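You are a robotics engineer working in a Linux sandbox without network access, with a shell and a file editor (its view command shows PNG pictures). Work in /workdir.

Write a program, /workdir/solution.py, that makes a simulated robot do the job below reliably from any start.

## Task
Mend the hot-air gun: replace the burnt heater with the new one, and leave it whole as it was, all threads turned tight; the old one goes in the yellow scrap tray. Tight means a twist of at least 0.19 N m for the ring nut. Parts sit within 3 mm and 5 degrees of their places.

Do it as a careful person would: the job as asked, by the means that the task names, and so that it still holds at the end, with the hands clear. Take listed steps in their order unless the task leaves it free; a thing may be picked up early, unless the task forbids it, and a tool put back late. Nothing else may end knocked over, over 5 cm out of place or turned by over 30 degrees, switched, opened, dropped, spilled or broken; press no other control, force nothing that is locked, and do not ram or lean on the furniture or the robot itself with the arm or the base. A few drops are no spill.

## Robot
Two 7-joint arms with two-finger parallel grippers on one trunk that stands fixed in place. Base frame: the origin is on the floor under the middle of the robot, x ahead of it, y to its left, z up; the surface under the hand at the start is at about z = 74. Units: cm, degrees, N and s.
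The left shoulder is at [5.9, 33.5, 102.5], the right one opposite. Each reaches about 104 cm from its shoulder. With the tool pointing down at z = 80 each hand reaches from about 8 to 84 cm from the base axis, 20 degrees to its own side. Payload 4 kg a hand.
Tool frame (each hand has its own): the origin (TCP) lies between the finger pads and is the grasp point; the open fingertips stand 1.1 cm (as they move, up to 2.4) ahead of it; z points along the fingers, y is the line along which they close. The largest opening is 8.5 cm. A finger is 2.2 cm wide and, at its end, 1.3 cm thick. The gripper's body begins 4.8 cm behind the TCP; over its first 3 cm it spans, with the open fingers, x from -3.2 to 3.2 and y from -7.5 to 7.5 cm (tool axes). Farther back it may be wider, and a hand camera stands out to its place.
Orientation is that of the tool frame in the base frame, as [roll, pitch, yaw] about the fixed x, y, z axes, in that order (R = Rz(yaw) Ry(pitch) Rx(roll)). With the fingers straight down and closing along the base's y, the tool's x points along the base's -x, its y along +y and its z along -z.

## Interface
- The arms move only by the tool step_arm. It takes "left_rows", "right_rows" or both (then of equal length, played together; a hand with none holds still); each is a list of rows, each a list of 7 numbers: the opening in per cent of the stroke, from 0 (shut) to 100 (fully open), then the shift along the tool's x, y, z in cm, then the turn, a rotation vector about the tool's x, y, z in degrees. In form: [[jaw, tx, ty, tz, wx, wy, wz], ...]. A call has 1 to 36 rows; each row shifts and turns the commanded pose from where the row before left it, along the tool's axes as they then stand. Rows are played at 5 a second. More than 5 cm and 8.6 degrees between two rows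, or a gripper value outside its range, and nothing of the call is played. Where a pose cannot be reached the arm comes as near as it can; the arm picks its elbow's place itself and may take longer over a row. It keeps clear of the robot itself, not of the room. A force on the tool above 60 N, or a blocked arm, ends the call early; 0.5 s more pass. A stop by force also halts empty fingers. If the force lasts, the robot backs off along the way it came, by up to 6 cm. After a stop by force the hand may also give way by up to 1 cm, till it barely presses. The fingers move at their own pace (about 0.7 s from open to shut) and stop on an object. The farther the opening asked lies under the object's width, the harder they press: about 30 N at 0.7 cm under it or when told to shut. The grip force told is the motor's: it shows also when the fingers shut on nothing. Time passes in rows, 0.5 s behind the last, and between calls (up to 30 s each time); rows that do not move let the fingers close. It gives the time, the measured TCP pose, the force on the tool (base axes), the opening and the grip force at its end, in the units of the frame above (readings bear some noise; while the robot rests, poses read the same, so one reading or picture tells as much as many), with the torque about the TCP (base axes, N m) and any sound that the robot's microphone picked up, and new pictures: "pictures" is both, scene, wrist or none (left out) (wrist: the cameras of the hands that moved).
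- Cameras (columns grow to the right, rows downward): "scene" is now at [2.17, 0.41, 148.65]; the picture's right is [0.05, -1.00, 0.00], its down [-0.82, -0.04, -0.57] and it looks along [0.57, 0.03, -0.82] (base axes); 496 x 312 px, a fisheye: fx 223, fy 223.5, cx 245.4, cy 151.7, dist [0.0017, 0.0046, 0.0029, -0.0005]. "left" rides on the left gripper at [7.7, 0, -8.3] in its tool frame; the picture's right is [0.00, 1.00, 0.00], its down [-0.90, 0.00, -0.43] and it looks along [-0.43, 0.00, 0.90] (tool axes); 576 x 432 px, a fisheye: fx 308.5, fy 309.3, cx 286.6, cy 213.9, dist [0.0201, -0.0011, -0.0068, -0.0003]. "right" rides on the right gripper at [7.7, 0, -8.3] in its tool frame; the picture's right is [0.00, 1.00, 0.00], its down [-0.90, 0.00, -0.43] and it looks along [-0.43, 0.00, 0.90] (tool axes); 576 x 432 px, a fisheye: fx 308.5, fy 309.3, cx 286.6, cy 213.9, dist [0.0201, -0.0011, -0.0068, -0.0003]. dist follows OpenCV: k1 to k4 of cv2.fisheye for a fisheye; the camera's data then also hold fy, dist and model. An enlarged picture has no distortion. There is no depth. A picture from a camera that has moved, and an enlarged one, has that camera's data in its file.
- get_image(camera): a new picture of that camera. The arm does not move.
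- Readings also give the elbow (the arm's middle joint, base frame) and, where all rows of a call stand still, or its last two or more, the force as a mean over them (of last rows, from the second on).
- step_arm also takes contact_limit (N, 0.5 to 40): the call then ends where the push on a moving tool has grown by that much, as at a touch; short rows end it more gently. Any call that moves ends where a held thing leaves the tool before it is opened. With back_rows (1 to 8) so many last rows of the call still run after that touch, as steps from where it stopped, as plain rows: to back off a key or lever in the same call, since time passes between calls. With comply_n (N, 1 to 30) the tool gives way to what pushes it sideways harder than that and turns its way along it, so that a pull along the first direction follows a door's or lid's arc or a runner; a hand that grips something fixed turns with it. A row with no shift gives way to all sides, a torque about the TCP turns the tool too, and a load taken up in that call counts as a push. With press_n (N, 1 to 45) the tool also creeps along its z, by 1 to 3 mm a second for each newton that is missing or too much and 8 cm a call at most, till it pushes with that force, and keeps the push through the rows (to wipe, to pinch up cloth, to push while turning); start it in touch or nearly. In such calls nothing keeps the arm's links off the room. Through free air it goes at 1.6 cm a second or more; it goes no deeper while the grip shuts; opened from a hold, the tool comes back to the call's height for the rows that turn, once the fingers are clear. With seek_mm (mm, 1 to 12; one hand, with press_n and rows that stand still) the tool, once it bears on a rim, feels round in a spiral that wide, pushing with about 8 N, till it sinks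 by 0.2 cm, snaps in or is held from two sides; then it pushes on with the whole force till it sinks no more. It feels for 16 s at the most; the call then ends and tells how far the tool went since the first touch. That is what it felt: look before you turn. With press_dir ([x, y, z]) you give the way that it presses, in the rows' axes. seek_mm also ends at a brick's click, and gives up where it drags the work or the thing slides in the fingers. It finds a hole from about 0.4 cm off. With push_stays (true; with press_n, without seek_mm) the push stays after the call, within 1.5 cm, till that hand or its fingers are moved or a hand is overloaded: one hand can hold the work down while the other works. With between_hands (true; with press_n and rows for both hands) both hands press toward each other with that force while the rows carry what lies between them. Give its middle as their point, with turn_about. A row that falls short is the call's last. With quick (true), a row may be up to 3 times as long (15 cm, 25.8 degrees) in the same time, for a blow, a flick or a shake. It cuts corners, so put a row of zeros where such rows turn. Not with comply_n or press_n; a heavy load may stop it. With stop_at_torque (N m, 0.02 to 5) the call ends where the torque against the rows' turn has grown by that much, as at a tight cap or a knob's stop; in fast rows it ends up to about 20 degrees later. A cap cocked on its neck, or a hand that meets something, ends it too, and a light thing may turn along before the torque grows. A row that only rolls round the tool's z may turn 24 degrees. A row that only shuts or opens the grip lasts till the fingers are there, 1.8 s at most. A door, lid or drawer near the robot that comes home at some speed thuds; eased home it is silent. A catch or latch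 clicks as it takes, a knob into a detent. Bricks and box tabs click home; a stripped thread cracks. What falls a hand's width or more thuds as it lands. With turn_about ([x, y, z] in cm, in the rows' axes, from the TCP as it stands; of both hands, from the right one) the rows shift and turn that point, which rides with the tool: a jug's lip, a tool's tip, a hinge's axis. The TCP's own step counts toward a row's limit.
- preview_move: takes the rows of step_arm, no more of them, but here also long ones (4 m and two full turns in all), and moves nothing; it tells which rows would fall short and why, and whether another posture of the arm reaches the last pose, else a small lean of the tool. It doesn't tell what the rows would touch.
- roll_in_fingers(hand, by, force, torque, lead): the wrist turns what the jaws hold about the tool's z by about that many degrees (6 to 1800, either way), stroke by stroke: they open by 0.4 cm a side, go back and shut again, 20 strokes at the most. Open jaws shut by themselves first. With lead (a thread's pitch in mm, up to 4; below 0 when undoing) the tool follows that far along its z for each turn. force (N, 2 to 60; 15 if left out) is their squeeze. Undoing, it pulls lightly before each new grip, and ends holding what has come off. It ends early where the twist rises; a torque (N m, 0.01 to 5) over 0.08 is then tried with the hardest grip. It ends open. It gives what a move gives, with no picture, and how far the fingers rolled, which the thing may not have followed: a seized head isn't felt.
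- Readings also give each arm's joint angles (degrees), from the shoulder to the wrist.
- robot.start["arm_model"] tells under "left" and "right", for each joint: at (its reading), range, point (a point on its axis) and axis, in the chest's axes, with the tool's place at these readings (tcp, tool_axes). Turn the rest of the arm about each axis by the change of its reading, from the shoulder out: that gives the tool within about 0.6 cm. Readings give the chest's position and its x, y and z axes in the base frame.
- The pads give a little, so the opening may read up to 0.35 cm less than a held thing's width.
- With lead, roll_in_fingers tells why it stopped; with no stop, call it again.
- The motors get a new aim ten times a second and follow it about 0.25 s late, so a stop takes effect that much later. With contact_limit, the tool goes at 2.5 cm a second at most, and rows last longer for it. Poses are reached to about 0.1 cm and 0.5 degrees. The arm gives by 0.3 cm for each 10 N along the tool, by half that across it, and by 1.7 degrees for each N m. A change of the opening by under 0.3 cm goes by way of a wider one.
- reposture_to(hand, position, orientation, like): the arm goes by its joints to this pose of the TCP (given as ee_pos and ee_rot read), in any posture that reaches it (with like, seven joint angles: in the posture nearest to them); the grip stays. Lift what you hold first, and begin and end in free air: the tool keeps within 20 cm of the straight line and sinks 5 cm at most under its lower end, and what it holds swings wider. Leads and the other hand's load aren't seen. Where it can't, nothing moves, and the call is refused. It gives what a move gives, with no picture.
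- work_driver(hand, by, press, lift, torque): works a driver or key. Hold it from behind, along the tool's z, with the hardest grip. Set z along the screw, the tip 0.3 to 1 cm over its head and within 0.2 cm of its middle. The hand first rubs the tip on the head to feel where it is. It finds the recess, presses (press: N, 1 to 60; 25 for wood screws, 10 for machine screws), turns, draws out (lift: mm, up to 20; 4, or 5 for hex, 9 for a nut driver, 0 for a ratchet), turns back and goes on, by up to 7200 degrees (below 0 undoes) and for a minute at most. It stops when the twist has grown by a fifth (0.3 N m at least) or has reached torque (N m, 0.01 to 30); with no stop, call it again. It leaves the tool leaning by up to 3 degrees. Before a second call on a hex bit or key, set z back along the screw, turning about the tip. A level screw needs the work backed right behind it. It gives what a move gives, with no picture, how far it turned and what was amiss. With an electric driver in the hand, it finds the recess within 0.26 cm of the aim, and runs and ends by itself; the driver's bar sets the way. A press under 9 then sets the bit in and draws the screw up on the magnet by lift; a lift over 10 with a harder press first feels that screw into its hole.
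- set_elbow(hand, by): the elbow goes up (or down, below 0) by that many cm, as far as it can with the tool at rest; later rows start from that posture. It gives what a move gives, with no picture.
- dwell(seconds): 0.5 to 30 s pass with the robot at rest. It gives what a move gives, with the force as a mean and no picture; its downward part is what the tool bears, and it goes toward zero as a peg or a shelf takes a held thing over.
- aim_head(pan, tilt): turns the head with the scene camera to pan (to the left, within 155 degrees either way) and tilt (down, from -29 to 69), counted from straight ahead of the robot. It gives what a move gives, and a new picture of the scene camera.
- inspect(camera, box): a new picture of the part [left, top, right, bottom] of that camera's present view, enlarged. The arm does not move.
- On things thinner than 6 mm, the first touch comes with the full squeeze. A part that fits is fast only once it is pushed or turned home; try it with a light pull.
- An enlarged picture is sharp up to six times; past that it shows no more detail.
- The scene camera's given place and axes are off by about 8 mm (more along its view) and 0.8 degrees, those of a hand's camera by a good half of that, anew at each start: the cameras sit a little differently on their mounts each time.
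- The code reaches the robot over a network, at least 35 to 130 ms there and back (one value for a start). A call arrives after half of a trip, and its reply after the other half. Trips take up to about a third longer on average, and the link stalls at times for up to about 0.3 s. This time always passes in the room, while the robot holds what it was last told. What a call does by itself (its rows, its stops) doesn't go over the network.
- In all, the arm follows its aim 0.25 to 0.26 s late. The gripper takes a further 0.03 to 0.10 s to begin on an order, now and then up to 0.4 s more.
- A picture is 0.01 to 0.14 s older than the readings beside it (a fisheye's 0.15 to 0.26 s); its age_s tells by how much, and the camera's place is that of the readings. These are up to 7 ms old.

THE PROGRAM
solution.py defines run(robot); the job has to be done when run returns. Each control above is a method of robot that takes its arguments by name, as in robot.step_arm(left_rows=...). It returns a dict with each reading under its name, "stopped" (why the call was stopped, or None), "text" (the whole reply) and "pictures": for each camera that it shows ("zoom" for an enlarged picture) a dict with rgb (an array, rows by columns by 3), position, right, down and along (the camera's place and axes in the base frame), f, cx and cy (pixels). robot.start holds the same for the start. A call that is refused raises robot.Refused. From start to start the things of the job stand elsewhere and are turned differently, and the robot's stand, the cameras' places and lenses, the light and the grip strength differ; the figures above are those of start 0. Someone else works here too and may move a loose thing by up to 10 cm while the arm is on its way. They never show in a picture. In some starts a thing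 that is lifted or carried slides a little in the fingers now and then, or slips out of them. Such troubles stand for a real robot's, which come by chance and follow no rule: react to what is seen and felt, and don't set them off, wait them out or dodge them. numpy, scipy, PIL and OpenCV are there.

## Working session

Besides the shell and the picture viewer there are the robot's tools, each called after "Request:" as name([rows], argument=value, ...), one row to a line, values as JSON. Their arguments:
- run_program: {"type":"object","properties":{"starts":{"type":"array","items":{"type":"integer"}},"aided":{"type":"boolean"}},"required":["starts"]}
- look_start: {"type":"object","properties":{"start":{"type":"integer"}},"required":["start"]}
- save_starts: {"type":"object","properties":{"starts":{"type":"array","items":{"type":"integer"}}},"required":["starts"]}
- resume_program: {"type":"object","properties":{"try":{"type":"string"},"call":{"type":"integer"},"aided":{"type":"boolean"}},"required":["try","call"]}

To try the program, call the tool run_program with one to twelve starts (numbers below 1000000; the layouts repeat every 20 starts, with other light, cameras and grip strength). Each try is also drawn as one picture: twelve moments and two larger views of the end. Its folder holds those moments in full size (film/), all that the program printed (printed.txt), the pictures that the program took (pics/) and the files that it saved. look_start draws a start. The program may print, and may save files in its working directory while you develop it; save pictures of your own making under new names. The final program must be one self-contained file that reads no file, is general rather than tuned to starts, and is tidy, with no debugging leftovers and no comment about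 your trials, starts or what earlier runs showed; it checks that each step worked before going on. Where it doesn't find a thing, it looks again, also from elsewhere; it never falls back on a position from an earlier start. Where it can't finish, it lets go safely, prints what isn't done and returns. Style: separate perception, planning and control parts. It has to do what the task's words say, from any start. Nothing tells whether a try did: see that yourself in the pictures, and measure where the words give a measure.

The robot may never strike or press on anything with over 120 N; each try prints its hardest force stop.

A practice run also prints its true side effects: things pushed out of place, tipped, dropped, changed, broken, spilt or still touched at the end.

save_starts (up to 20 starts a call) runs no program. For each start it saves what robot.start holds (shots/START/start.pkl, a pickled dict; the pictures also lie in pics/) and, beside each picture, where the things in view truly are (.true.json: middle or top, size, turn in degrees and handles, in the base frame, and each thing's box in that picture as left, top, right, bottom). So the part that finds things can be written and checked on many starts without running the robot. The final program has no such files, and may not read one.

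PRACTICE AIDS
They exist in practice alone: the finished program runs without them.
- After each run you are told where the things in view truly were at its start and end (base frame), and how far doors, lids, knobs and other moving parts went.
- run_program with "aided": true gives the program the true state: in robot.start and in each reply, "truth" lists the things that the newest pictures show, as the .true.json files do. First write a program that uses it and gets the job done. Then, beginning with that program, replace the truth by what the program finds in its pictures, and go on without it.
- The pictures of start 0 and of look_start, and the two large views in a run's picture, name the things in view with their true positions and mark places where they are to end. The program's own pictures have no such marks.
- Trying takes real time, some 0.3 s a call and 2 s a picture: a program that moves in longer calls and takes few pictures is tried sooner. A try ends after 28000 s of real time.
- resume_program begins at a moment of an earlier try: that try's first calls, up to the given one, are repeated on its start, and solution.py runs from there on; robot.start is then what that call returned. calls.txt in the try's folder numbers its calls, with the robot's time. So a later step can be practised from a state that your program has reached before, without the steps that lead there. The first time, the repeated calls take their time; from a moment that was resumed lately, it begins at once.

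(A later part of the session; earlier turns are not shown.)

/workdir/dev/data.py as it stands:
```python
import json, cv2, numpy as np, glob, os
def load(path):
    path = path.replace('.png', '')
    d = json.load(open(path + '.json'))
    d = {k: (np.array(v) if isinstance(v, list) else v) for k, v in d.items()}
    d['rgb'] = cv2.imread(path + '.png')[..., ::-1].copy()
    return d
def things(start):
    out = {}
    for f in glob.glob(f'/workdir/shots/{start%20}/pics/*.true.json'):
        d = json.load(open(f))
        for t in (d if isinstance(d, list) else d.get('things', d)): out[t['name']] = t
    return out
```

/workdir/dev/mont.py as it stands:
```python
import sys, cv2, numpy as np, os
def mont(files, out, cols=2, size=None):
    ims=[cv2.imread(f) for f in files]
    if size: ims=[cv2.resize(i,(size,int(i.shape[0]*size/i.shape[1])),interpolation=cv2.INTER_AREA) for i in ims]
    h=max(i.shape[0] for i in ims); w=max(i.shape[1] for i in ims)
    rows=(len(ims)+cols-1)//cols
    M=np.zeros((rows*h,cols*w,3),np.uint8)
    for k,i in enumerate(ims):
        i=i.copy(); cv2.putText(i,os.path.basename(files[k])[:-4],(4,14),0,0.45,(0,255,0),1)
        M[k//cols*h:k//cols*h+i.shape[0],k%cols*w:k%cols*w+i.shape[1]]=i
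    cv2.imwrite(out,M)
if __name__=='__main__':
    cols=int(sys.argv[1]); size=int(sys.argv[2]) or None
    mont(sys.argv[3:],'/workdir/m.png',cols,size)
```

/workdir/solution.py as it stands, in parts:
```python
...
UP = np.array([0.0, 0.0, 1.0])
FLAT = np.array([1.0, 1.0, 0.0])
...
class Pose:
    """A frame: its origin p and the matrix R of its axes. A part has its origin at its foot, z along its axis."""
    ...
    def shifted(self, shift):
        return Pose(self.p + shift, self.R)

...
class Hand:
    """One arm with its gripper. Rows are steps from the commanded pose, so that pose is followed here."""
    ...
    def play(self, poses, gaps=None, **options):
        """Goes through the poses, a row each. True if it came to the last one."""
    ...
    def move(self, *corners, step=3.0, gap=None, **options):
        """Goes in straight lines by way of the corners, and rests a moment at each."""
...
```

```bash
cd /workdir && cat runs/015_start4/log.txt | cut -c1-220; ls runs/015_start4 runs/015_start4/pics | head -80
```

```text
[4 3]   see steel barrel q 0.84 off [ 1.36 -0.15 -1.23] err [-0.04 -0.78 -1.08] tilt 0.8/0
[7 13]   see steel barrel q 0.97 off [1.63 0.36 0.08] err [ 0.23 -0.3   0.23] tilt 0.3/0
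[9 17]   see steel barrel q 0.92 off [ 0.04  0.38 -0.05] err [0.28 0.06 0.18] tilt 0.1/0
[12 20]   see steel barrel q 0.92 off [-0.27  0.41 -0.02] err [-0.    0.28  0.19] tilt 0.1/0
[15 25]   see steel barrel q 0.97 off [ 0.15  0.06 -0.16] err [0.33 0.08 0.04] tilt 0.2/0
[17 27]   see steel barrel q 0.92 off [ 0.06 -0.07 -0.18] err [ 0.28 -0.03 -0.02] tilt 0.4/0
[19 27]   see new heater q 0.96 off [ 0.17 -0.01 -0.2 ] err [-0.07 -0.14 -0.16] tilt 0.2/0
[19 27] survey mount [ 0.23 -0.06  0.04  0.26  0.15  0.36] neck [63.3  -2.56 88.64] tray [ 54.4  -15.28  74.98] 90 leaflet (np.float64(18.5), -179) usual 88 swing (62, 112) nut -0.77
[72 200] undo_nut  [63.6   4.9  92.13] [88. 20.  0.] q [ -2.  59.  -1.  75. -72.  78. 132.] elbow [ 42.  35. 125.]
[74 202]   see steel barrel q 0.96 off [-0.01 -0.11  0.02] err [-0.   -0.14  0.11] tilt 0.5/0
[76 208] take  [63.31 -2.74 93.37] [88. 20.  0.] q [  5.  58.  -3.  75. -76.  72. 130.] elbow [ 41.  30. 125.]
[79 209]   ribs 285.6002166847237
[79 209]   ribs 285.42291220556746
[81 212]   held barrel q 0.92 grip [-0.25 -0.11 -0.16] slid [-0.11 -0.1  -0.1 ] err [-0.01 -0.13  0.06] tilt 0.4/0
[83 216]   held barrel q 0.92 grip [-0.25 -0.11 -0.16] slid [-0. -0.  0.] err [ 0.03 -0.04 -0.02] tilt 0.4/0
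[85 220]    !step_arm row 9 contact was asked; the commanded pose now lies on the row's line, as far along as the tool got [64.74, 7.81, 79.66] [0.0, -1.2, 1.3] 2.62
[85 220] lower -0.05872179122815169 [64.74  7.81 79.66] [88. 20.  0.] q [ -4.  73.  -1.  68. -72.  77. 140.] elbow [ 46.  37. 115.]
[88 223]   see steel barrel q 0.92 off [-0.06 -0.09  0.02] err [-0.05 -0.12  0.11] tilt 0.5/0
[88 223] park  [64.98 14.45 82.08] [88. 20.  0.] q [-10.  71.  -0.  67. -68.  83. 139.] elbow [ 46.  41. 116.]
[90 226]   see mica hood q 0.99 off [ 0.03 -0.13 -0.08] err [ 0.04 -0.09 -0.05] tilt 0.2/0
[92 232] take  [63.35 -2.55 92.94] [88. 20.  0.] q [  4.  58.  -4.  75. -75.  71. 130.] elbow [ 42.  31. 125.]
[94 234]   held mica hood q 0.73 grip [-0.01 -0.1   0.02] slid [-0.07 -0.1  -0.09] err [ 0.06 -0.08  0.02] tilt 0.2/0
[96 240]   held mica hood q 0.83 grip [-0.   -0.11  0.01] slid [0.02 0.   0.  ] err [ 0.01 -0.08 -0.05] tilt 0.4/0
[98 243]    !step_arm row 7 contact was asked; the commanded pose now lies on the row's line, as far along as the tool got [72.16, 9.56, 79.24] [0.4, 0.5, 1.2] 2.09
[98 243] lower -0.10369059027567573 [72.16  9.56 79.24] [88. 20.  0.] q [ -5.  83.  -1.  42. -69.  84. 125.] elbow [ 48.  37. 108.]
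[101 246]   see mica hood q 0.99 off [-0.1  -0.08 -0.04] err [ 0.   -0.14  0.  ] tilt 0.2/0
[101 246] park  [72.46 16.24 81.77] [88. 20.  0.] q [-10.  82.  -0.  39. -66.  90. 123.] elbow [ 47.  41. 108.]
[103 249]   see burnt heater q 0.98 off [-0.01 -0.28 -0.1 ] err [-0.   -0.31 -0.06] tilt 0.4/0
[105 254] take  [63.3  -2.11 93.08] [88. 20.  0.] q [  3.  58.  -5.  75. -74.  71. 130.] elbow [ 42.  32. 125.]
[107 256]   held burnt heater q 0.79 grip [-0.23 -0.1   0.57] slid [-0.12 -0.13 -0.15] err [ 0.03 -0.16 -0.13] tilt 0.7/0
[108 256]    !preview_move every row is in reach   
[111 267]   held burnt heater q 0.83 grip [-0.24 -0.11  0.61] slid [0.   0.   0.07] err [ 0.01 -0.23 -0.15] tilt 79.1/80
[114 275]    !step_arm row 11 contact was asked; the commanded pose now lies on the row's line, as far along as the tool got [54.91, -14.21, 77.87] [-0.2, 0.2, 1.1] 1.69
[114 275] lower 0.582963963644545 [ 54.91 -14.21  77.87] [270. 100.   0.] q [  56.   64.   38.   59.  -47.   64. -107.] elbow [ 28.   2. 121.]
[117 279] discard  [ 54.83 -14.23  91.87] [270. 100.   0.] q [  55.   55.   40.   49.  -42.   80. -114.] elbow [ 27.   5. 126.]
[119 287]   see hot-air gun handle q 0.85 off [ 0.01 -0.04  0.01] err [-0.01 -0.1   0.04] tilt 0.1/0
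[119 287] sight_neck [63.3  -2.6  88.64] [63.53  3.91 95.18] [88. 20.  0.] q [-10.  58. -21.  74. -59.  68. 124.] elbow [ 41.  40. 125.]
[121 289]   see new heater q 0.95 off [ 0.05 -0.07  0.16] err [-0.01 -0.19 -0.  ] tilt 0.4/0
[123 295] take  [55.32  9.26 81.26] [88. 20.  0.] q [-18.  67. -20.  91. -61.  61. 150.] elbow [ 43.  46. 119.]
[125 296]   held new heater q 0.95 grip [-0.11 -0.1  -0.24] slid [-0.14 -0.04 -0.23] err [ 0.03 -0.09 -0.03] tilt 0.6/0
[127 300]   held new heater q 0.90 grip [-0.11 -0.09 -0.25] slid [-0.01  0.01 -0.03] err [ 0.05 -0.07 -0.04] tilt 0.8/0
[129 304]    !step_arm row 9 contact was asked; the commanded pose now lies on the row's line, as far along as the tool got [63.28, -2.96, 92.78] [-0.1, 0.3, 0.4] 1.65
[129 304] lower -0.07176176187549288 [63.28 -2.96 92.78] [88. 20.  0.] q [ -5.  61. -22.  74. -62.  61. 125.] elbow [ 42.  36. 123.]
[132 307]   see new heater q 0.96 off [-0.02 -0.09 -0.04] err [-0.01 -0.17 -0.  ] tilt 0.4/0
[132 307] fit [63.28 -2.69 86.8 ] [63.57  3.51 95.1 ] [88. 20.  0.] q [-10.  58. -22.  74. -58.  67. 124.] elbow [ 41.  40. 125.]
[134 310]   see mica hood q 0.99 off [-0.06 -0.02 -0.05] err [-0.05 -0.15 -0.04] tilt 0.2/0
[136 316] take  [72.18  9.28 79.34] [88. 20.  0.] q [-10.  84. -17.  42. -53.  78. 122.] elbow [ 47.  41. 107.]
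[138 317]   held mica hood q 0.75 grip [-0.19 -0.11 -0.22] slid [-0.07 -0.1  -0.16] err [-0.01 -0.08 -0.05] tilt 0.6/0
[140 322]   held mica hood q 0.79 grip [-0.18 -0.11 -0.23] slid [-0.01  0.   -0.03] err [ 0.04 -0.05 -0.01] tilt 0.4/0
[142 328]    !step_arm row 21 contact was asked; the commanded pose now lies on the row's line, as far along as the tool got [63.28, -2.93, 93.02] [0.6, 0.5, 0.9] 2.12
[142 328] lower -0.11209097736080764 [63.28 -2.93 93.02] [88. 20. -0.] q [ -5.  61. -23.  74. -61.  61. 125.] elbow [ 42.  37. 123.]
[145 331]   see mica hood q 0.97 off [-0.02 -0.1  -0.06] err [-0.03 -0.2  -0.02] tilt 0.2/0
[145 331] fit [63.26 -2.79 88.58] [63.62  3.65 95.44] [88. 20. -0.] q [-11.  58. -22.  74. -58.  67. 124.] elbow [ 41.  40. 125.]
[147 333]   see steel barrel q 0.94 off [-0.05 -0.04 -0.05] err [-0.09 -0.16  0.06] tilt 0.4/0
[149 339] take  [64.65  7.75 79.62] [88. 20.  0.] q [-14.  75. -20.  68. -55.  67. 135.] elbow [ 45.  43. 113.]
[151 341]   held barrel q 0.91 grip [-0.21 -0.11 -0.23] slid [-0.08 -0.14 -0.18] err [ 0.01 -0.04  0.09] tilt 0.4/0
[153 345]   held barrel q 0.92 grip [-0.21 -0.12 -0.23] slid [ 0.01 -0.    0.  ] err [ 0.06 -0.08  0.01] tilt 0.4/0
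[155 348]    !step_arm row 8 contact was asked; the commanded pose now lies on the row's line, as far along as the tool got [63.04, -3.05, 99.48] [0.0, 0.2, 0.1] 2.66
[155 348] lower 6.125481392867712 [63.04 -3.05 99.48] [88. 20.  0.] q [ -5.  54. -23.  73. -60.  63. 118.] elbow [ 40.  37. 127.]
[157 350]   held barrel q 0.89 grip [-0.21 -0.12 -0.23] slid [0. 0. 0.] err [ 0.04 -0.04  0.06] tilt 0.4/0
[159 356]    !step_arm row 22 contact was asked; the commanded pose now lies on the row's line, as far along as the tool got [63.21, -3.0, 93.34] [0.4, 0.7, -1.0] 2.66
[159 356] lower -0.013392940856761015 [63.21 -3.   93.34] [88. 20. -0.] q [ -5.  60. -24.  74. -60.  60. 124.] elbow [ 42.  37. 124.]
[162 359]   see steel barrel q 0.96 off [ 0.    0.05 -0.  ] err [-0.03 -0.11  0.08] tilt 0.5/0
[162 359] fit [63.26 -2.74 88.63] [63.24  3.51 95.71] [88. 20. -0.] q [-12.  58. -23.  75. -57.  66. 123.] elbow [ 41.  41. 125.]
[208 501]    !step_arm row 5 the torque grew by the amount asked [63.24, -2.82, 89.28] [0.7, 0.5, 0.0] 4.11
[213 507] tighten_nut 0.63 [63.55  4.88 92.11] [88. 20.  0.] q [ -4.  59.  -5.  75. -69.  76. 131.] elbow [ 42.  36. 124.]
twist 0.63 nut -0.8710064205343855 -0.7652984792814408
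runs/015_start4:
calls.txt
film
film.png
log.txt
pics
printed.txt
solution.py

runs/015_start4/pics:
000_left.json
000_left.png
000_right.json
000_right.png
000_scene.json
000_scene.png
002_scene.json
002_scene.png
003_zoom.json
003_zoom.png
004_zoom.json
004_zoom.png
007_left.json
007_left.png
008_zoom.json
008_zoom.png
011_zoom.json
011_zoom.png
013_left.json
013_left.png
014_zoom.json
014_zoom.png
018_zoom.json
018_zoom.png
020_zoom.json
020_zoom.png
021_zoom.json
021_zoom.png
023_zoom.json
023_zoom.png
099_zoom.json
099_zoom.png
103_zoom.json
103_zoom.png
105_zoom.json
105_zoom.png
107_zoom.json
107_zoom.png
109_zoom.json
109_zoom.png
115_zoom.json
115_zoom.png
117_zoom.json
117_zoom.png
122_zoom.json
122_zoom.png
124_zoom.json
124_zoom.png
130_zoom.json
130_zoom.png
132_zoom.json
132_zoom.png
136_zoom.json
136_zoom.png
141_zoom.json
141_zoom.png
142_left.json
142_left.png
148_left.json
148_left.png
150_zoom.json
150_zoom.png
153_zoom.json
153_zoom.png
157_zoom.json
157_zoom.png
159_zoom.json
159_zoom.png
165_zoom.json
165_zoom.png
```

View /workdir/runs/015_start18/film.png

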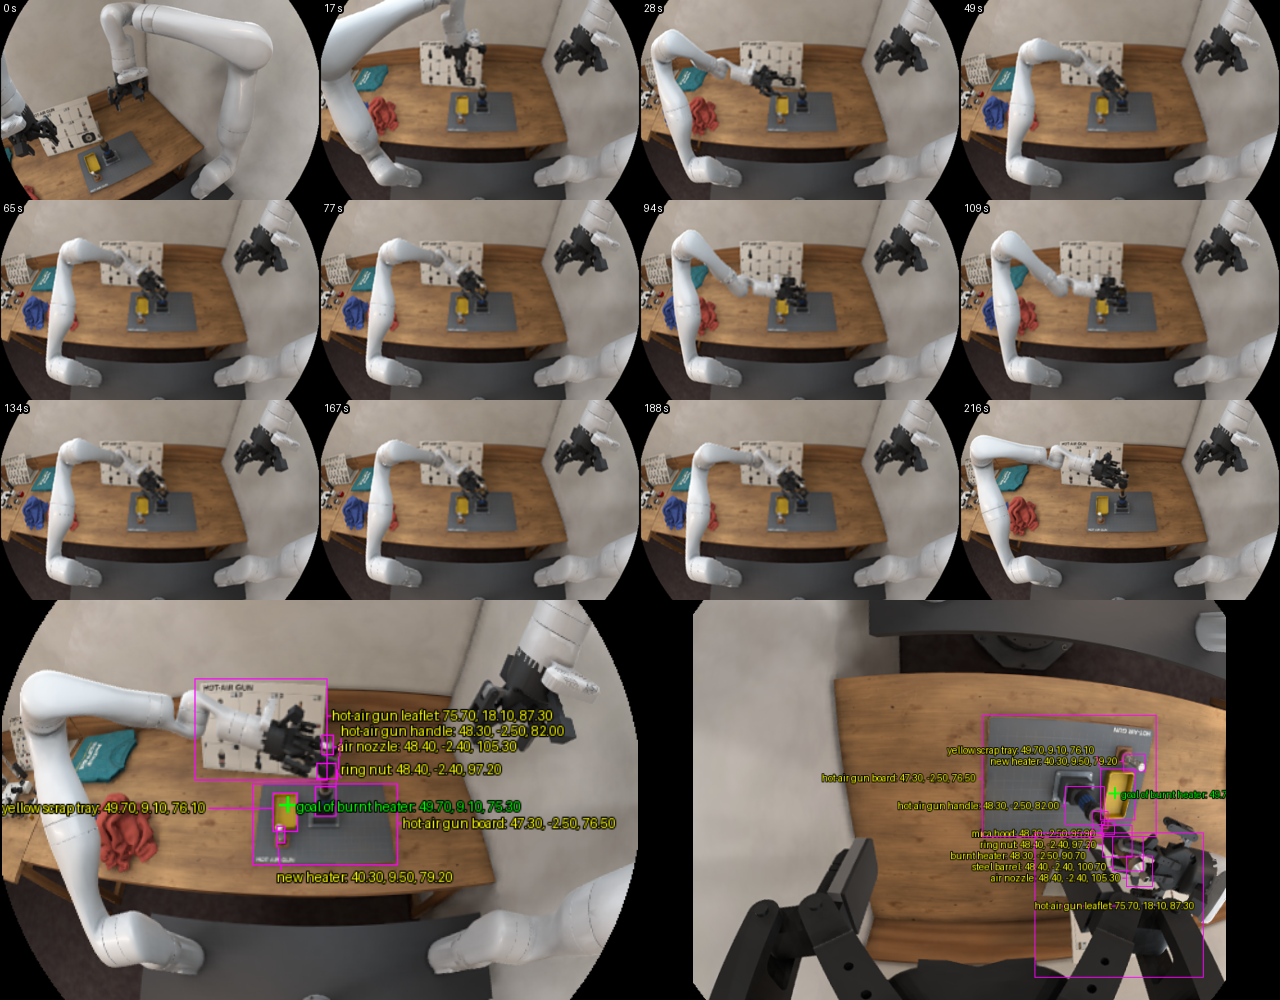

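```bash
cd /workdir && ls runs/015_start18/pics | grep png; cat runs/015_start18/printed.txt; python3 - <<'E'
import sys; sys.path.insert(0,'dev')
from data import *
for k,t in things(18).items(): print(t)
E
```

```text
000_left.png
000_right.png
000_scene.png
002_scene.png
003_zoom.png
004_zoom.png
007_left.png
008_zoom.png
011_zoom.png
013_left.png
014_zoom.png
018_zoom.png
020_zoom.png
021_zoom.png
023_zoom.png
112_zoom.png
116_zoom.png
118_zoom.png
120_zoom.png
[93 216]   held barrel q 0.94 grip [-0.28  0.03 -0.02] slid [-0.19  0.02 -0.04] err [ 0.11 -0.04  0.04] tilt 0.4/0
Not done: there is no room on the mat for the barrel
{'name': 'new heater', 'centre': [40.3, 9.5, 79.2], 'size': [1.7, 1.7, 7.8], 'yaw': -90.0, 'tilt': 0, 'foot_top_z': [75.3, 83.1], 'box': [248, 151, 264, 173]}
{'name': 'steel barrel', 'centre': [48.3, -2.5, 92.4], 'size': [3.2, 3.2, 7.7], 'yaw': -90.0, 'tilt': 0, 'foot_top_z': [88.6, 96.3], 'box': [149, 229, 179, 260]}
{'name': 'air nozzle', 'centre': [48.3, -2.5, 97.0], 'size': [2.7, 2.7, 3.6], 'yaw': -90.0, 'tilt': 0, 'foot_top_z': [95.2, 98.8], 'box': [142, 247, 167, 276]}
{'name': 'ring nut', 'centre': [48.3, -2.5, 89.0], 'size': [4.3, 4.3, 2.7], 'yaw': -90.0, 'tilt': 0, 'foot_top_z': [87.6, 90.3], 'box': [157, 217, 188, 250]}
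{'name': 'scrap yellow', 'top': [49.7, 9.1, 75.3], 'size': [11.4, 6.4], 'yaw': -178.0}
{'name': 'hot-air gun handle', 'centre': [48.3, -2.5, 82.0], 'size': [5.6, 3.9, 13.2], 'yaw': -90.0, 'tilt': 0, 'foot_top_z': [75.4, 88.6], 'box': [168, 195, 207, 227]}
{'name': 'hot-air gun board', 'centre': [47.3, -2.5, 76.5], 'size': [40.0, 28.0, 5.1], 'yaw': -90.0, 'tilt': 0, 'foot_top_z': [74.0, 79.1], 'box': [92, 113, 306, 256]}
```

```bash
cd /workdir && python3 dev/mont.py 4 420 runs/015_start18/pics/{112,116,118,120}_zoom.png runs/015_start4/pics/{099,103,105,107}_zoom.png
```

```text
(no output)
```

View /workdir/m.png

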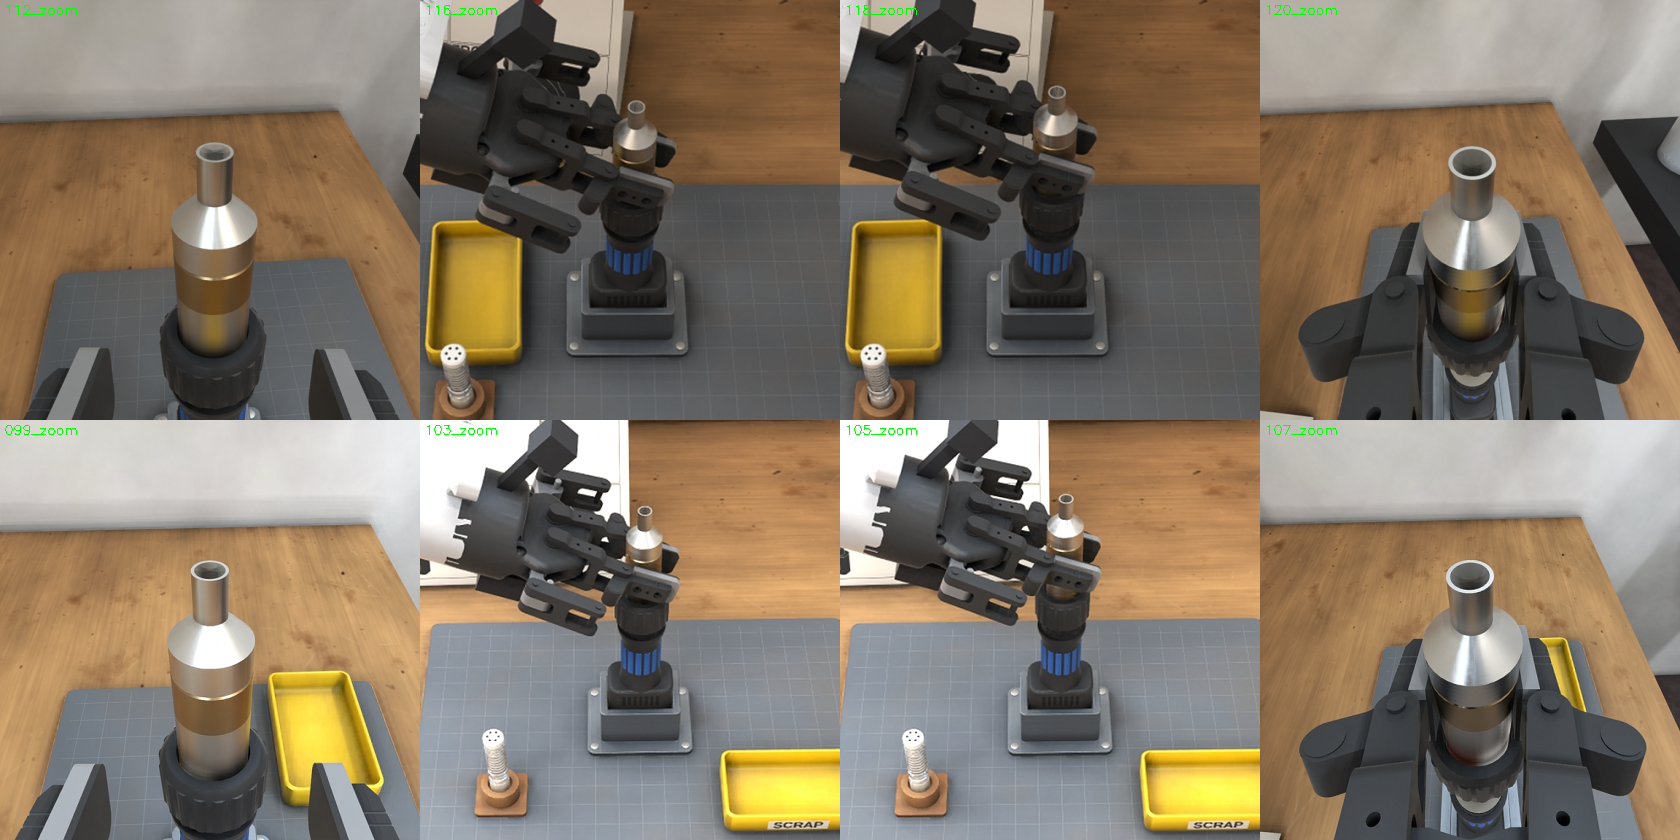

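```bash
cd /workdir && tail -12 runs/015_start18/calls.txt | cut -c1-300; for s in 0 5; do grep -E "held|lower|fit|take" runs/015_start$s/log.txt | cut -c1-150; done
```

```text
82 201.8 s step_arm
83 203.1 s step_arm
84 205.0 s step_arm
85 206.2 s step_arm
86 206.2 s inspect
87 210.4 s step_arm
88 212.0 s step_arm
89 212.1 s inspect
90 213.7 s step_arm
91 213.7 s inspect
92 216.1 s step_arm
93 216.1 s inspect
[76 196] take  [53.16 -2.52 93.38] [88. 20.  0.] q [  2.  49.  -9.  98. -80.  65. 144.] elbow [ 38.  32. 130.]
[81 200]   held barrel q 0.94 grip [-0.17  0.01 -0.02] slid [-0.03 -0.01 -0.05] err [0.02 0.01 0.02] tilt 0.5/0
[83 204]   held barrel q 0.92 grip [-0.17  0.01 -0.02] slid [-0. -0. -0.] err [ 0.02  0.02 -0.  ] tilt 0.5/0
[85 208] lower -0.06618433677911639 [54.73  8.08 79.66] [88. 20.  0.] q [ -8.  66.  -5.  93. -73.  70. 157.] elbow [ 44.  39. 120.]
[92 220] take  [53.41 -2.53 92.95] [88. 20.  0.] q [  2.  50.  -9.  98. -80.  65. 144.] elbow [ 38.  32. 130.]
[94 222]   held mica hood q 0.88 grip [-0.01  0.02 -0.04] slid [-0.03  0.01  0.03] err [-0.05 -0.02 -0.07] tilt 0.5/0
[96 228]   held mica hood q 0.92 grip [ 0.01  0.01 -0.06] slid [ 0.02 -0.01 -0.01] err [0.03 0.03 0.02] tilt 0.6/0
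[98 231] lower -0.0838183299676416 [62.22 11.01 79.26] [88. 20.  0.] q [ -9.  72.  -4.  74. -69.  76. 145.] elbow [ 45.  40. 116.]
[105 242] take  [53.17 -1.92 93.03] [88. 20.  0.] q [  1.  50. -10.  99. -79.  64. 145.] elbow [ 38.  33. 130.]
[107 244]   held burnt heater q 0.87 grip [-0.1   0.04  0.78] slid [-0.01  0.01  0.11] err [-0.11 -0.14 -0.14] tilt 1.4/0
[110 252]   held burnt heater q 0.86 grip [-0.1   0.04  0.81] slid [0.01 0.03 0.05] err [-0.2   0.14 -0.23] tilt 78.3/80
[113 260] lower 0.4763214963968636 [41.97 -1.55 77.87] [141. 100.   0.] q [ 58.  52.  27.  84. -24.  61.  14.] elbow [ 24.   5. 129.]
[122 277] take  [45.18  9.36 81.19] [88. 20.  0.] q [-16.  62. -12. 112. -73.  62. 170.] elbow [ 41.  44. 122.]
[124 278]   held new heater q 0.94 grip [ 0.01  0.01 -0.18] slid [-0.06 -0.05 -0.17] err [-0.    0.08 -0.  ] tilt 0.5/0
[126 282]   held new heater q 0.91 grip [ 0.    0.01 -0.18] slid [-0.01 -0.01 -0.01] err [ 0.01 -0.02 -0.05] tilt 0.6/0
[128 286] lower -0.13495358015845227 [53.2  -2.66 92.67] [88. 20.  0.] q [ -3.  51. -17.  98. -76.  59. 144.] elbow [ 39.  35. 129.]
[131 289] fit [53.16 -2.61 86.78] [53.37  3.97 95.07] [88. 20. -0.] q [-10.  48. -15.  99. -70.  66. 141.] elbow [ 37.  39. 131.]
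[135 299] take  [62.27 10.91 79.28] [88. 20.  0.] q [-12.  72. -10.  74. -63.  72. 143.] elbow [ 45.  42. 115.]
[137 300]   held mica hood q 0.91 grip [-0.03  0.02 -0.13] slid [ 0.04  0.01 -0.08] err [-0.03  0.01 -0.08] tilt 0.3/0
[139 305]   held mica hood q 0.90 grip [-0.04  0.01 -0.12] slid [-0.01 -0.    0.01] err [-0.06  0.03 -0.06] tilt 0.3/0
[141 311] lower -0.08950536737314962 [53.13 -2.81 92.98] [88. 20. -0.] q [ -3.  51. -17.  98. -76.  59. 143.] elbow [ 38.  35. 129.]
[144 314] fit [53.17 -2.65 88.59] [53.37  3.88 95.28] [88. 20. -0.] q [-10.  47. -15.  99. -70.  66. 141.] elbow [ 36.  39. 131.]
[148 323] take  [54.81  7.94 79.59] [88. 20. -0.] q [-12.  67. -12.  92. -69.  64. 155.] elbow [ 44.  42. 119.]
[150 324]   held barrel q 0.93 grip [-0.16  0.01 -0.21] slid [-0.03  0.01 -0.09] err [0.01 0.07 0.07] tilt 0.5/0
[152 328]   held barrel q 0.91 grip [-0.16  0.01 -0.21] slid [-0. -0.  0.] err [0.01 0.04 0.04] tilt 0.4/0
[154 334] lower 2.0726283179234173 [53.17 -2.99 95.42] [88. 20. -0.] q [ -3.  48. -18.  98. -75.  59. 140.] elbow [ 37.  35. 131.]
[155 336] lower -0.05737168207657817 [53.19 -2.84 93.29] [88. 20. -0.] q [ -3.  50. -18.  98. -76.  58. 143.] elbow [ 38.  35. 129.]
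[158 339] fit [53.18 -2.65 88.64] [53.29  3.84 95.8 ] [88. 20. -0.] q [-10.  47. -16.  99. -70.  65. 140.] elbow [ 36.  39. 131.]
[76 190] take  [53.31 -7.5  93.17] [88. 20. -0.] q [ 15.  50.   3.  97. -89.  70. 144.] elbow [ 37.  25. 130.]
[81 194]   held barrel q 0.87 grip [ 0.01  0.03 -0.09] slid [-0.04  0.04  0.01] err [0.05 0.07 0.06] tilt 0.3/0
[83 198]   held barrel q 0.87 grip [ 0.02  0.03 -0.1 ] slid [ 0.02 -0.    0.  ] err [0.09 0.05 0.01] tilt 0.2/0
[85 202] lower -0.0432145935454713 [54.81  3.04 79.46] [88. 20. -0.] q [  4.  66.   5.  93. -85.  76. 158.] elbow [ 45.  31. 119.]
[92 213] take  [53.45 -7.65 93.03] [88. 20. -0.] q [ 15.  50.   3.  96. -89.  69. 144.] elbow [ 37.  25. 130.]
[94 215]   held mica hood q 0.82 grip [-0.36  0.03  0.04] slid [-0.29  0.05 -0.01] err [ 0.12  0.01 -0.26] tilt 1.6/0
[96 221]   held mica hood q 0.77 grip [-0.08  0.03 -0.22] slid [ 0.35 -0.02 -0.09] err [0.02 0.08 0.08] tilt 2.4/2
[98 224] lower 0.007191090368692699 [62.46  5.73 79.36] [88. 21. -0.] q [  2.  71.   7.  75. -80.  79. 146.] elbow [ 46.  32. 116.]
[105 236] take  [53.33 -6.99 92.9 ] [88. 20.  0.] q [ 15.  50.   3.  96. -88.  70. 144.] elbow [ 37.  25. 130.]
[107 237]   held burnt heater q 0.82 grip [-0.04  0.04  0.57] slid [ 0.03  0.02 -0.13] err [ 0.05 -0.02 -0.15] tilt 0.9/0
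[111 249]   held burnt heater q 0.90 grip [-0.02  0.04  0.58] slid [0.04 0.01 0.03] err [ 0.   -0.01 -0.09] tilt 78.8/80
[114 257] lower 0.6374558763322256 [62.73 -3.27 77.88] [261. 100.   0.] q [ 45.  67.  47.  55. -56.  73. -84.] elbow [ 34.   6. 118.]
[123 276] take  [45.35  4.4  81.17] [88. 20.  0.] q [ -7.  62.  -9. 112. -82.  63. 172.] elbow [ 42.  38. 123.]
[125 278]   held new heater q 0.93 grip [ 0.01  0.03 -0.07] slid [0.02 0.04 0.13] err [ 0.11 -0.09 -0.04] tilt 1.8/0
[127 281]   held new heater q 0.90 grip [-0.01  0.04 -0.01] slid [0.03 0.04 0.16] err [ 0.05 -0.13 -0.11] tilt 0.8/2
[129 284] lower 1.5866581413396545 [53.46 -7.43 94.45] [88. 23. -0.] q [  6.  48. -12.  96. -79.  58. 138.] elbow [ 37.  30. 131.]
[131 285]   held new heater q 0.89 grip [-0.    0.04 -0.01] slid [-0.    0.01 -0.02] err [ 0.03 -0.19 -0.12] tilt 0.1/3
[133 288] lower 1.59193667602041 [53.41 -7.43 94.45] [88. 23. -0.] q [  6.  48. -12.  96. -79.  58. 138.] elbow [ 37.  30. 131.]
[135 290]   held new heater q 0.92 grip [-0.    0.05 -0.02] slid [-0.   -0.   -0.02] err [ 0.04 -0.19 -0.13] tilt 0.2/3
[137 293] lower 1.5979486134385752 [53.29 -7.45 94.45] [88. 23. -0.] q [  6.  48. -12.  96. -79.  57. 138.] elbow [ 37.  30. 131.]
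[139 294]   held new heater q 0.91 grip [-0.    0.05 -0.02] slid [-0.01  0.   -0.  ] err [-0.01 -0.1  -0.15] tilt 0.2/3
[141 297] lower 1.5739643049564336 [53.37 -7.57 94.43] [88. 23. -0.] q [  6.  48. -12.  96. -79.  57. 138.] elbow [ 37.  30. 131.]
[143 298]   held new heater q 0.91 grip [-0.    0.05 -0.03] slid [ 0.   -0.   -0.02] err [ 0.03 -0.11 -0.1 ] tilt 0.4/3
[145 301] lower 1.6100826349699844 [53.55 -7.46 94.46] [88. 22. -0.] q [  6.  48. -13.  95. -79.  57. 138.] elbow [ 37.  30. 131.]
[147 302]   held new heater q 0.90 grip [ 0.    0.05 -0.03] slid [ 0.   -0.   -0.01] err [-0.02 -0.12 -0.13] tilt 0.2/2
[149 305] lower 1.6047974981777315 [53.38 -7.35 94.45] [88. 22. -0.] q [  5.  48. -13.  96. -79.  57. 139.] elbow [ 37.  31. 131.]
[151 306]   held new heater q 0.90 grip [ 0.    0.05 -0.03] slid [ 0.   -0.    0.01] err [ 0.03 -0.11 -0.06] tilt 0.3/2
[153 310] lower -0.13686021485911226 [53.24 -7.67 92.71] [88. 22. -0.] q [  5.  50. -14.  96. -80.  56. 141.] elbow [ 38.  31. 129.]
[156 313] fit [53.33 -7.55 86.68] [53.44 -1.18 95.39] [88. 22. -0.] q [ -1.  46. -12.  98. -74.  62. 139.] elbow [ 36.  34. 132.]
[160 321] take  [62.52  5.96 79.29] [88. 20. -0.] q [ -6.  72.  -8.  74. -69.  71. 143.] elbow [ 46.  38. 116.]
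[162 323]   held mica hood q 0.78 grip [-0.01  0.03 -0.08] slid [ 0.03  0.05 -0.11] err [0.07 0.08 0.01] tilt 0.3/0
[164 327]   held mica hood q 0.84 grip [-0.07  0.04 -0.04] slid [-0.07  0.01  0.01] err [ 0.1   0.08 -0.09] tilt 0.2/0
[166 333] lower -0.13676101792259487 [53.37 -7.58 92.97] [88. 20. -0.] q [  4.  51. -14.  96. -81.  58. 143.] elbow [ 38.  31. 129.]
[169 336] fit [53.4  -7.63 88.53] [53.64 -0.98 95.32] [88. 20. -0.] q [ -2.  48. -12.  98. -76.  64. 141.] elbow [ 37.  35. 131.]
[173 345] take  [54.83  3.05 79.58] [88. 20. -0.] q [ -6.  67. -11.  92. -75.  64. 156.] elbow [ 44.  37. 119.]
[175 346]   held barrel q 0.86 grip [-0.09  0.03 -0.05] slid [-0.04  0.05 -0.03] err [0.06 0.05 0.06] tilt 0.4/0
[177 350]   held barrel q 0.87 grip [-0.1   0.03 -0.04] slid [-0.01 -0.01  0.  ] err [0.05 0.1  0.05] tilt 0.3/0
[179 354] lower 6.130189021339717 [53.54 -7.82 99.47] [88. 20. -0.] q [  5.  44. -14.  94. -78.  60. 133.] elbow [ 35.  31. 133.]
[181 355]   held barrel q 0.87 grip [-0.1   0.03 -0.04] slid [-0. -0. -0.] err [0.1  0.07 0.05] tilt 0.4/0
[183 362] lower -0.03966773103937271 [53.43 -7.66 93.3 ] [88. 20. -0.] q [  4.  51. -15.  96. -81.  58. 142.] elbow [ 38.  31. 129.]
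[186 364] fit [53.4  -7.58 88.62] [53.69 -1.05 95.64] [88. 20. -0.] q [ -2.  47. -13.  97. -75.  64. 140.] elbow [ 37.  35. 131.]
```

```bash
cd /workdir && cat > dev/e12.py <<'E'

def run(robot):
    np.set_printoptions(precision=2, suppress=True, linewidth=200)
    h = Hand(robot, 'left'); h.gap = 1.9
    def state(tag):
        h.play([h.aim] * 6)
        r = robot.inspect(camera='scene', box=[225, 100, 290, 165])
        T = {t['name']: t for t in r['truth']}
        print(tag, h.pose.p, 'F', h.force, 'T', h.torque, {k[:8]: (T[k]['centre'], T[k].get('tilt')) for k in ('mica hood', 'steel barrel', 'hot-air gun handle') if k in T})
    state('gripped')
    s = h.aim
    h.move(s.shifted(1.2 * UP), step=0.4); state('1.2')
    h.move(h.aim.shifted(7.2 * UP), step=1.0); state('8.4')
    for d in ([-0.1, 0, 0], [0.1, -0.1, 0], [0.1, 0.1, 0], [-0.1, 0.1, 0], [0, -0.1, 0]):
        h.move(h.aim.shifted(np.array(d))); state(str(d))
    h.move(Pose(h.aim.p * FLAT + (s.p[2] + 0.5) * UP, h.aim.R), step=0.5, contact_limit=4); state('down')
    for k in range(4):
        h.move(h.aim.shifted(2 * UP), step=1.0); state('up')
    h.move(h.aim.shifted(10 * UP), step=1.0); state('off')
E
cat src/10* src/20* src/30* src/35* src/40* src/50* dev/e12.py > solution.py; python3 -c "
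import json; d=json.load(open('runs/015_start18/pics/116_zoom.json')); print({k:v for k,v in d.items()})"
```

```text
{'position': [2.2, -0.01, 148.67], 'right': [-0.0003, -1.0, 0.0], 'down': [-0.82, 0.0002, -0.5723], 'along': [0.5723, -0.0002, -0.82], 'f': 1297.7, 'cx': 210.8, 'cy': 267.3, 'age_s': 0.229}
```

Request:
resume_program(try="015_start18", call=88, aided=true)

```text
start 18: the program ran to its end; ended at 256 s after 41 calls; force stops 0; side effects: wj barrel is still touched; picture: runs/016_start18/film.png
truly, at the start (base frame, cm): new heater middle [40.3, 9.5, 79.2], turned -90.0 degrees; steel barrel middle [48.3, -2.5, 92.4], turned -90.0 degrees; air nozzle middle [48.3, -2.5, 97.0], turned -90.0 degrees; ring nut middle [48.3, -2.5, 89.0], turned -90.0 degrees; scrap yellow top [49.7, 9.1, 75.3], turned -178.0 degrees; hot-air gun handle middle [48.3, -2.5, 82.0], turned -90.0 degrees; hot-air gun board middle [47.3, -2.5, 76.5], turned -90.0 degrees
truly, at the end (base frame, cm): new heater middle [40.3, 9.5, 79.2], turned -90.0 degrees; mica hood middle [48.4, -2.4, 91.7], turned -102.0 degrees; steel barrel middle [48.3, -2.1, 116.5], turned -89.0 degrees; air nozzle middle [48.3, -2.1, 121.0], turned -89.0 degrees; ring nut middle [48.4, -2.2, 113.0], turned 29.0 degrees; scrap yellow top [49.7, 9.1, 75.3], turned -178.0 degrees; hot-air gun handle middle [48.3, -2.5, 82.0], turned -90.0 degrees; hot-air gun board middle [47.3, -2.5, 76.5], turned -90.0 degrees; yellow scrap tray middle [49.7, 9.1, 76.1], turned -178.0 degrees
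gripped [48.23 -2.62 93.34] F [ 0.6 -0.6  0.6] T [ 0.01 -0.02 -0.03] {'steel ba': ([48.2, -2.5, 92.4], 0), 'hot-air ': ([48.3, -2.5, 82.0], 0)}
1.2 [48.35 -2.51 94.48] F [ 0.1  0.2 -1.3] T [-0.01 -0.02  0.  ] {'steel ba': ([48.4, -2.4, 93.6], 0), 'hot-air ': ([48.3, -2.5, 82.0], 0)}
8.4 [ 48.25  -2.46 101.58] F [ 0.2  0.5 -1.4] T [-0.02 -0.01  0.01] {'mica hoo': ([48.2, -2.5, 91.7], 0), 'steel ba': ([48.3, -2.3, 100.7], 0), 'hot-air ': ([48.3, -2.5, 82.0], 0)}
[-0.1, 0, 0] [ 48.15  -2.45 101.57] F [ 0.5 -0.3  0.4] T [0.03 0.01 0.  ] {'mica hoo': ([48.2, -2.5, 91.7], 0), 'steel ba': ([48.2, -2.3, 100.7], 0), 'hot-air ': ([48.3, -2.5, 82.0], 0)}
[0.1, -0.1, 0] [ 48.24  -2.55 101.57] F [ 0.6  0.5 -1.3] T [-0.01  0.    0.02] {'mica hoo': ([48.2, -2.5, 91.7], 0), 'steel ba': ([48.3, -2.4, 100.7], 0), 'hot-air ': ([48.3, -2.5, 82.0], 0)}
[0.1, 0.1, 0] [ 48.43  -2.47 101.56] F [-0.6 -0.4 -0.4] T [0.01 0.   0.01] {'mica hoo': ([48.2, -2.5, 91.7], 0), 'steel ba': ([48.4, -2.3, 100.7], 0), 'hot-air ': ([48.3, -2.5, 82.0], 0)}
[-0.1, 0.1, 0] [ 48.29  -2.48 101.54] F [ 0.6 -0.4 -1.2] T [ 0.   -0.01  0.  ] {'mica hoo': ([48.2, -2.5, 91.7], 0), 'steel ba': ([48.3, -2.3, 100.7], 0), 'hot-air ': ([48.3, -2.5, 82.0], 0)}
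[0, -0.1, 0] [ 48.29  -2.57 101.62] F [ 0.6 -0.5  0. ] T [-0.02 -0.02  0.01] {'mica hoo': ([48.2, -2.5, 91.7], 0), 'steel ba': ([48.3, -2.4, 100.7], 0), 'hot-air ': ([48.3, -2.5, 82.0], 0)}
down [48.46 -2.53 99.2 ] F [ 0.6 -0.5  0.1] T [-0.02  0.   -0.05] {'mica hoo': ([48.4, -2.4, 91.7], 0), 'steel ba': ([48.5, -2.4, 98.3], 0), 'hot-air ': ([48.3, -2.5, 82.0], 0)}
up [ 48.35  -2.42 101.27] F [-0.5 -0.1 -1.2] T [ 0.    0.03 -0.02] {'mica hoo': ([48.4, -2.4, 91.7], 0), 'steel ba': ([48.4, -2.3, 100.4], 0), 'hot-air ': ([48.3, -2.5, 82.0], 0)}
up [ 48.35  -2.56 103.27] F [ 0.1  0.2 -0.6] T [0.02 0.   0.01] {'mica hoo': ([48.4, -2.4, 91.7], 0), 'steel ba': ([48.4, -2.4, 102.4], 0), 'hot-air ': ([48.3, -2.5, 82.0], 0)}
up [ 48.31  -2.55 105.33] F [ 0.3 -0.8 -0.7] T [ 0.01 -0.01  0.02] {'mica hoo': ([48.4, -2.4, 91.7], 0), 'steel ba': ([48.3, -2.4, 104.4], 0), 'hot-air ': ([48.3, -2.5, 82.0], 0)}
up [ 48.34  -2.56 107.37] F [ 1.8  0.2 -1.2] T [-0.03 -0.01  0.  ] {'mica hoo': ([48.4, -2.4, 91.7], 0), 'steel ba': ([48.3, -2.4, 106.5], 0), 'hot-air ': ([48.3, -2.5, 82.0], 0)}
off [ 48.3   -2.3  117.34] F [-0.2 -0.7 -1.3] T [ 0.   -0.03  0.  ] {'mica hoo': ([48.4, -2.4, 91.7], 0), 'steel ba': ([48.3, -2.1, 116.5], 0), 'hot-air ': ([48.3, -2.5, 82.0], 0)}
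```

```bash
cd /workdir && ls runs/016_start18/pics | grep zoom.png | tr '\n' ' '; f=$(ls runs/016_start18/pics/*zoom.png | tail -13); python3 dev/mont.py 4 420 $(echo "$f" | sed -n '3p;9p;11p;14p;13p') runs/015_start4/pics/{122,132,153}_zoom.png
```

```text
119_zoom.png 123_zoom.png 126_zoom.png 129_zoom.png 132_zoom.png 136_zoom.png 139_zoom.png 142_zoom.png 145_zoom.png 149_zoom.png 152_zoom.png 155_zoom.png 158_zoom.png 162_zoom.png 
```

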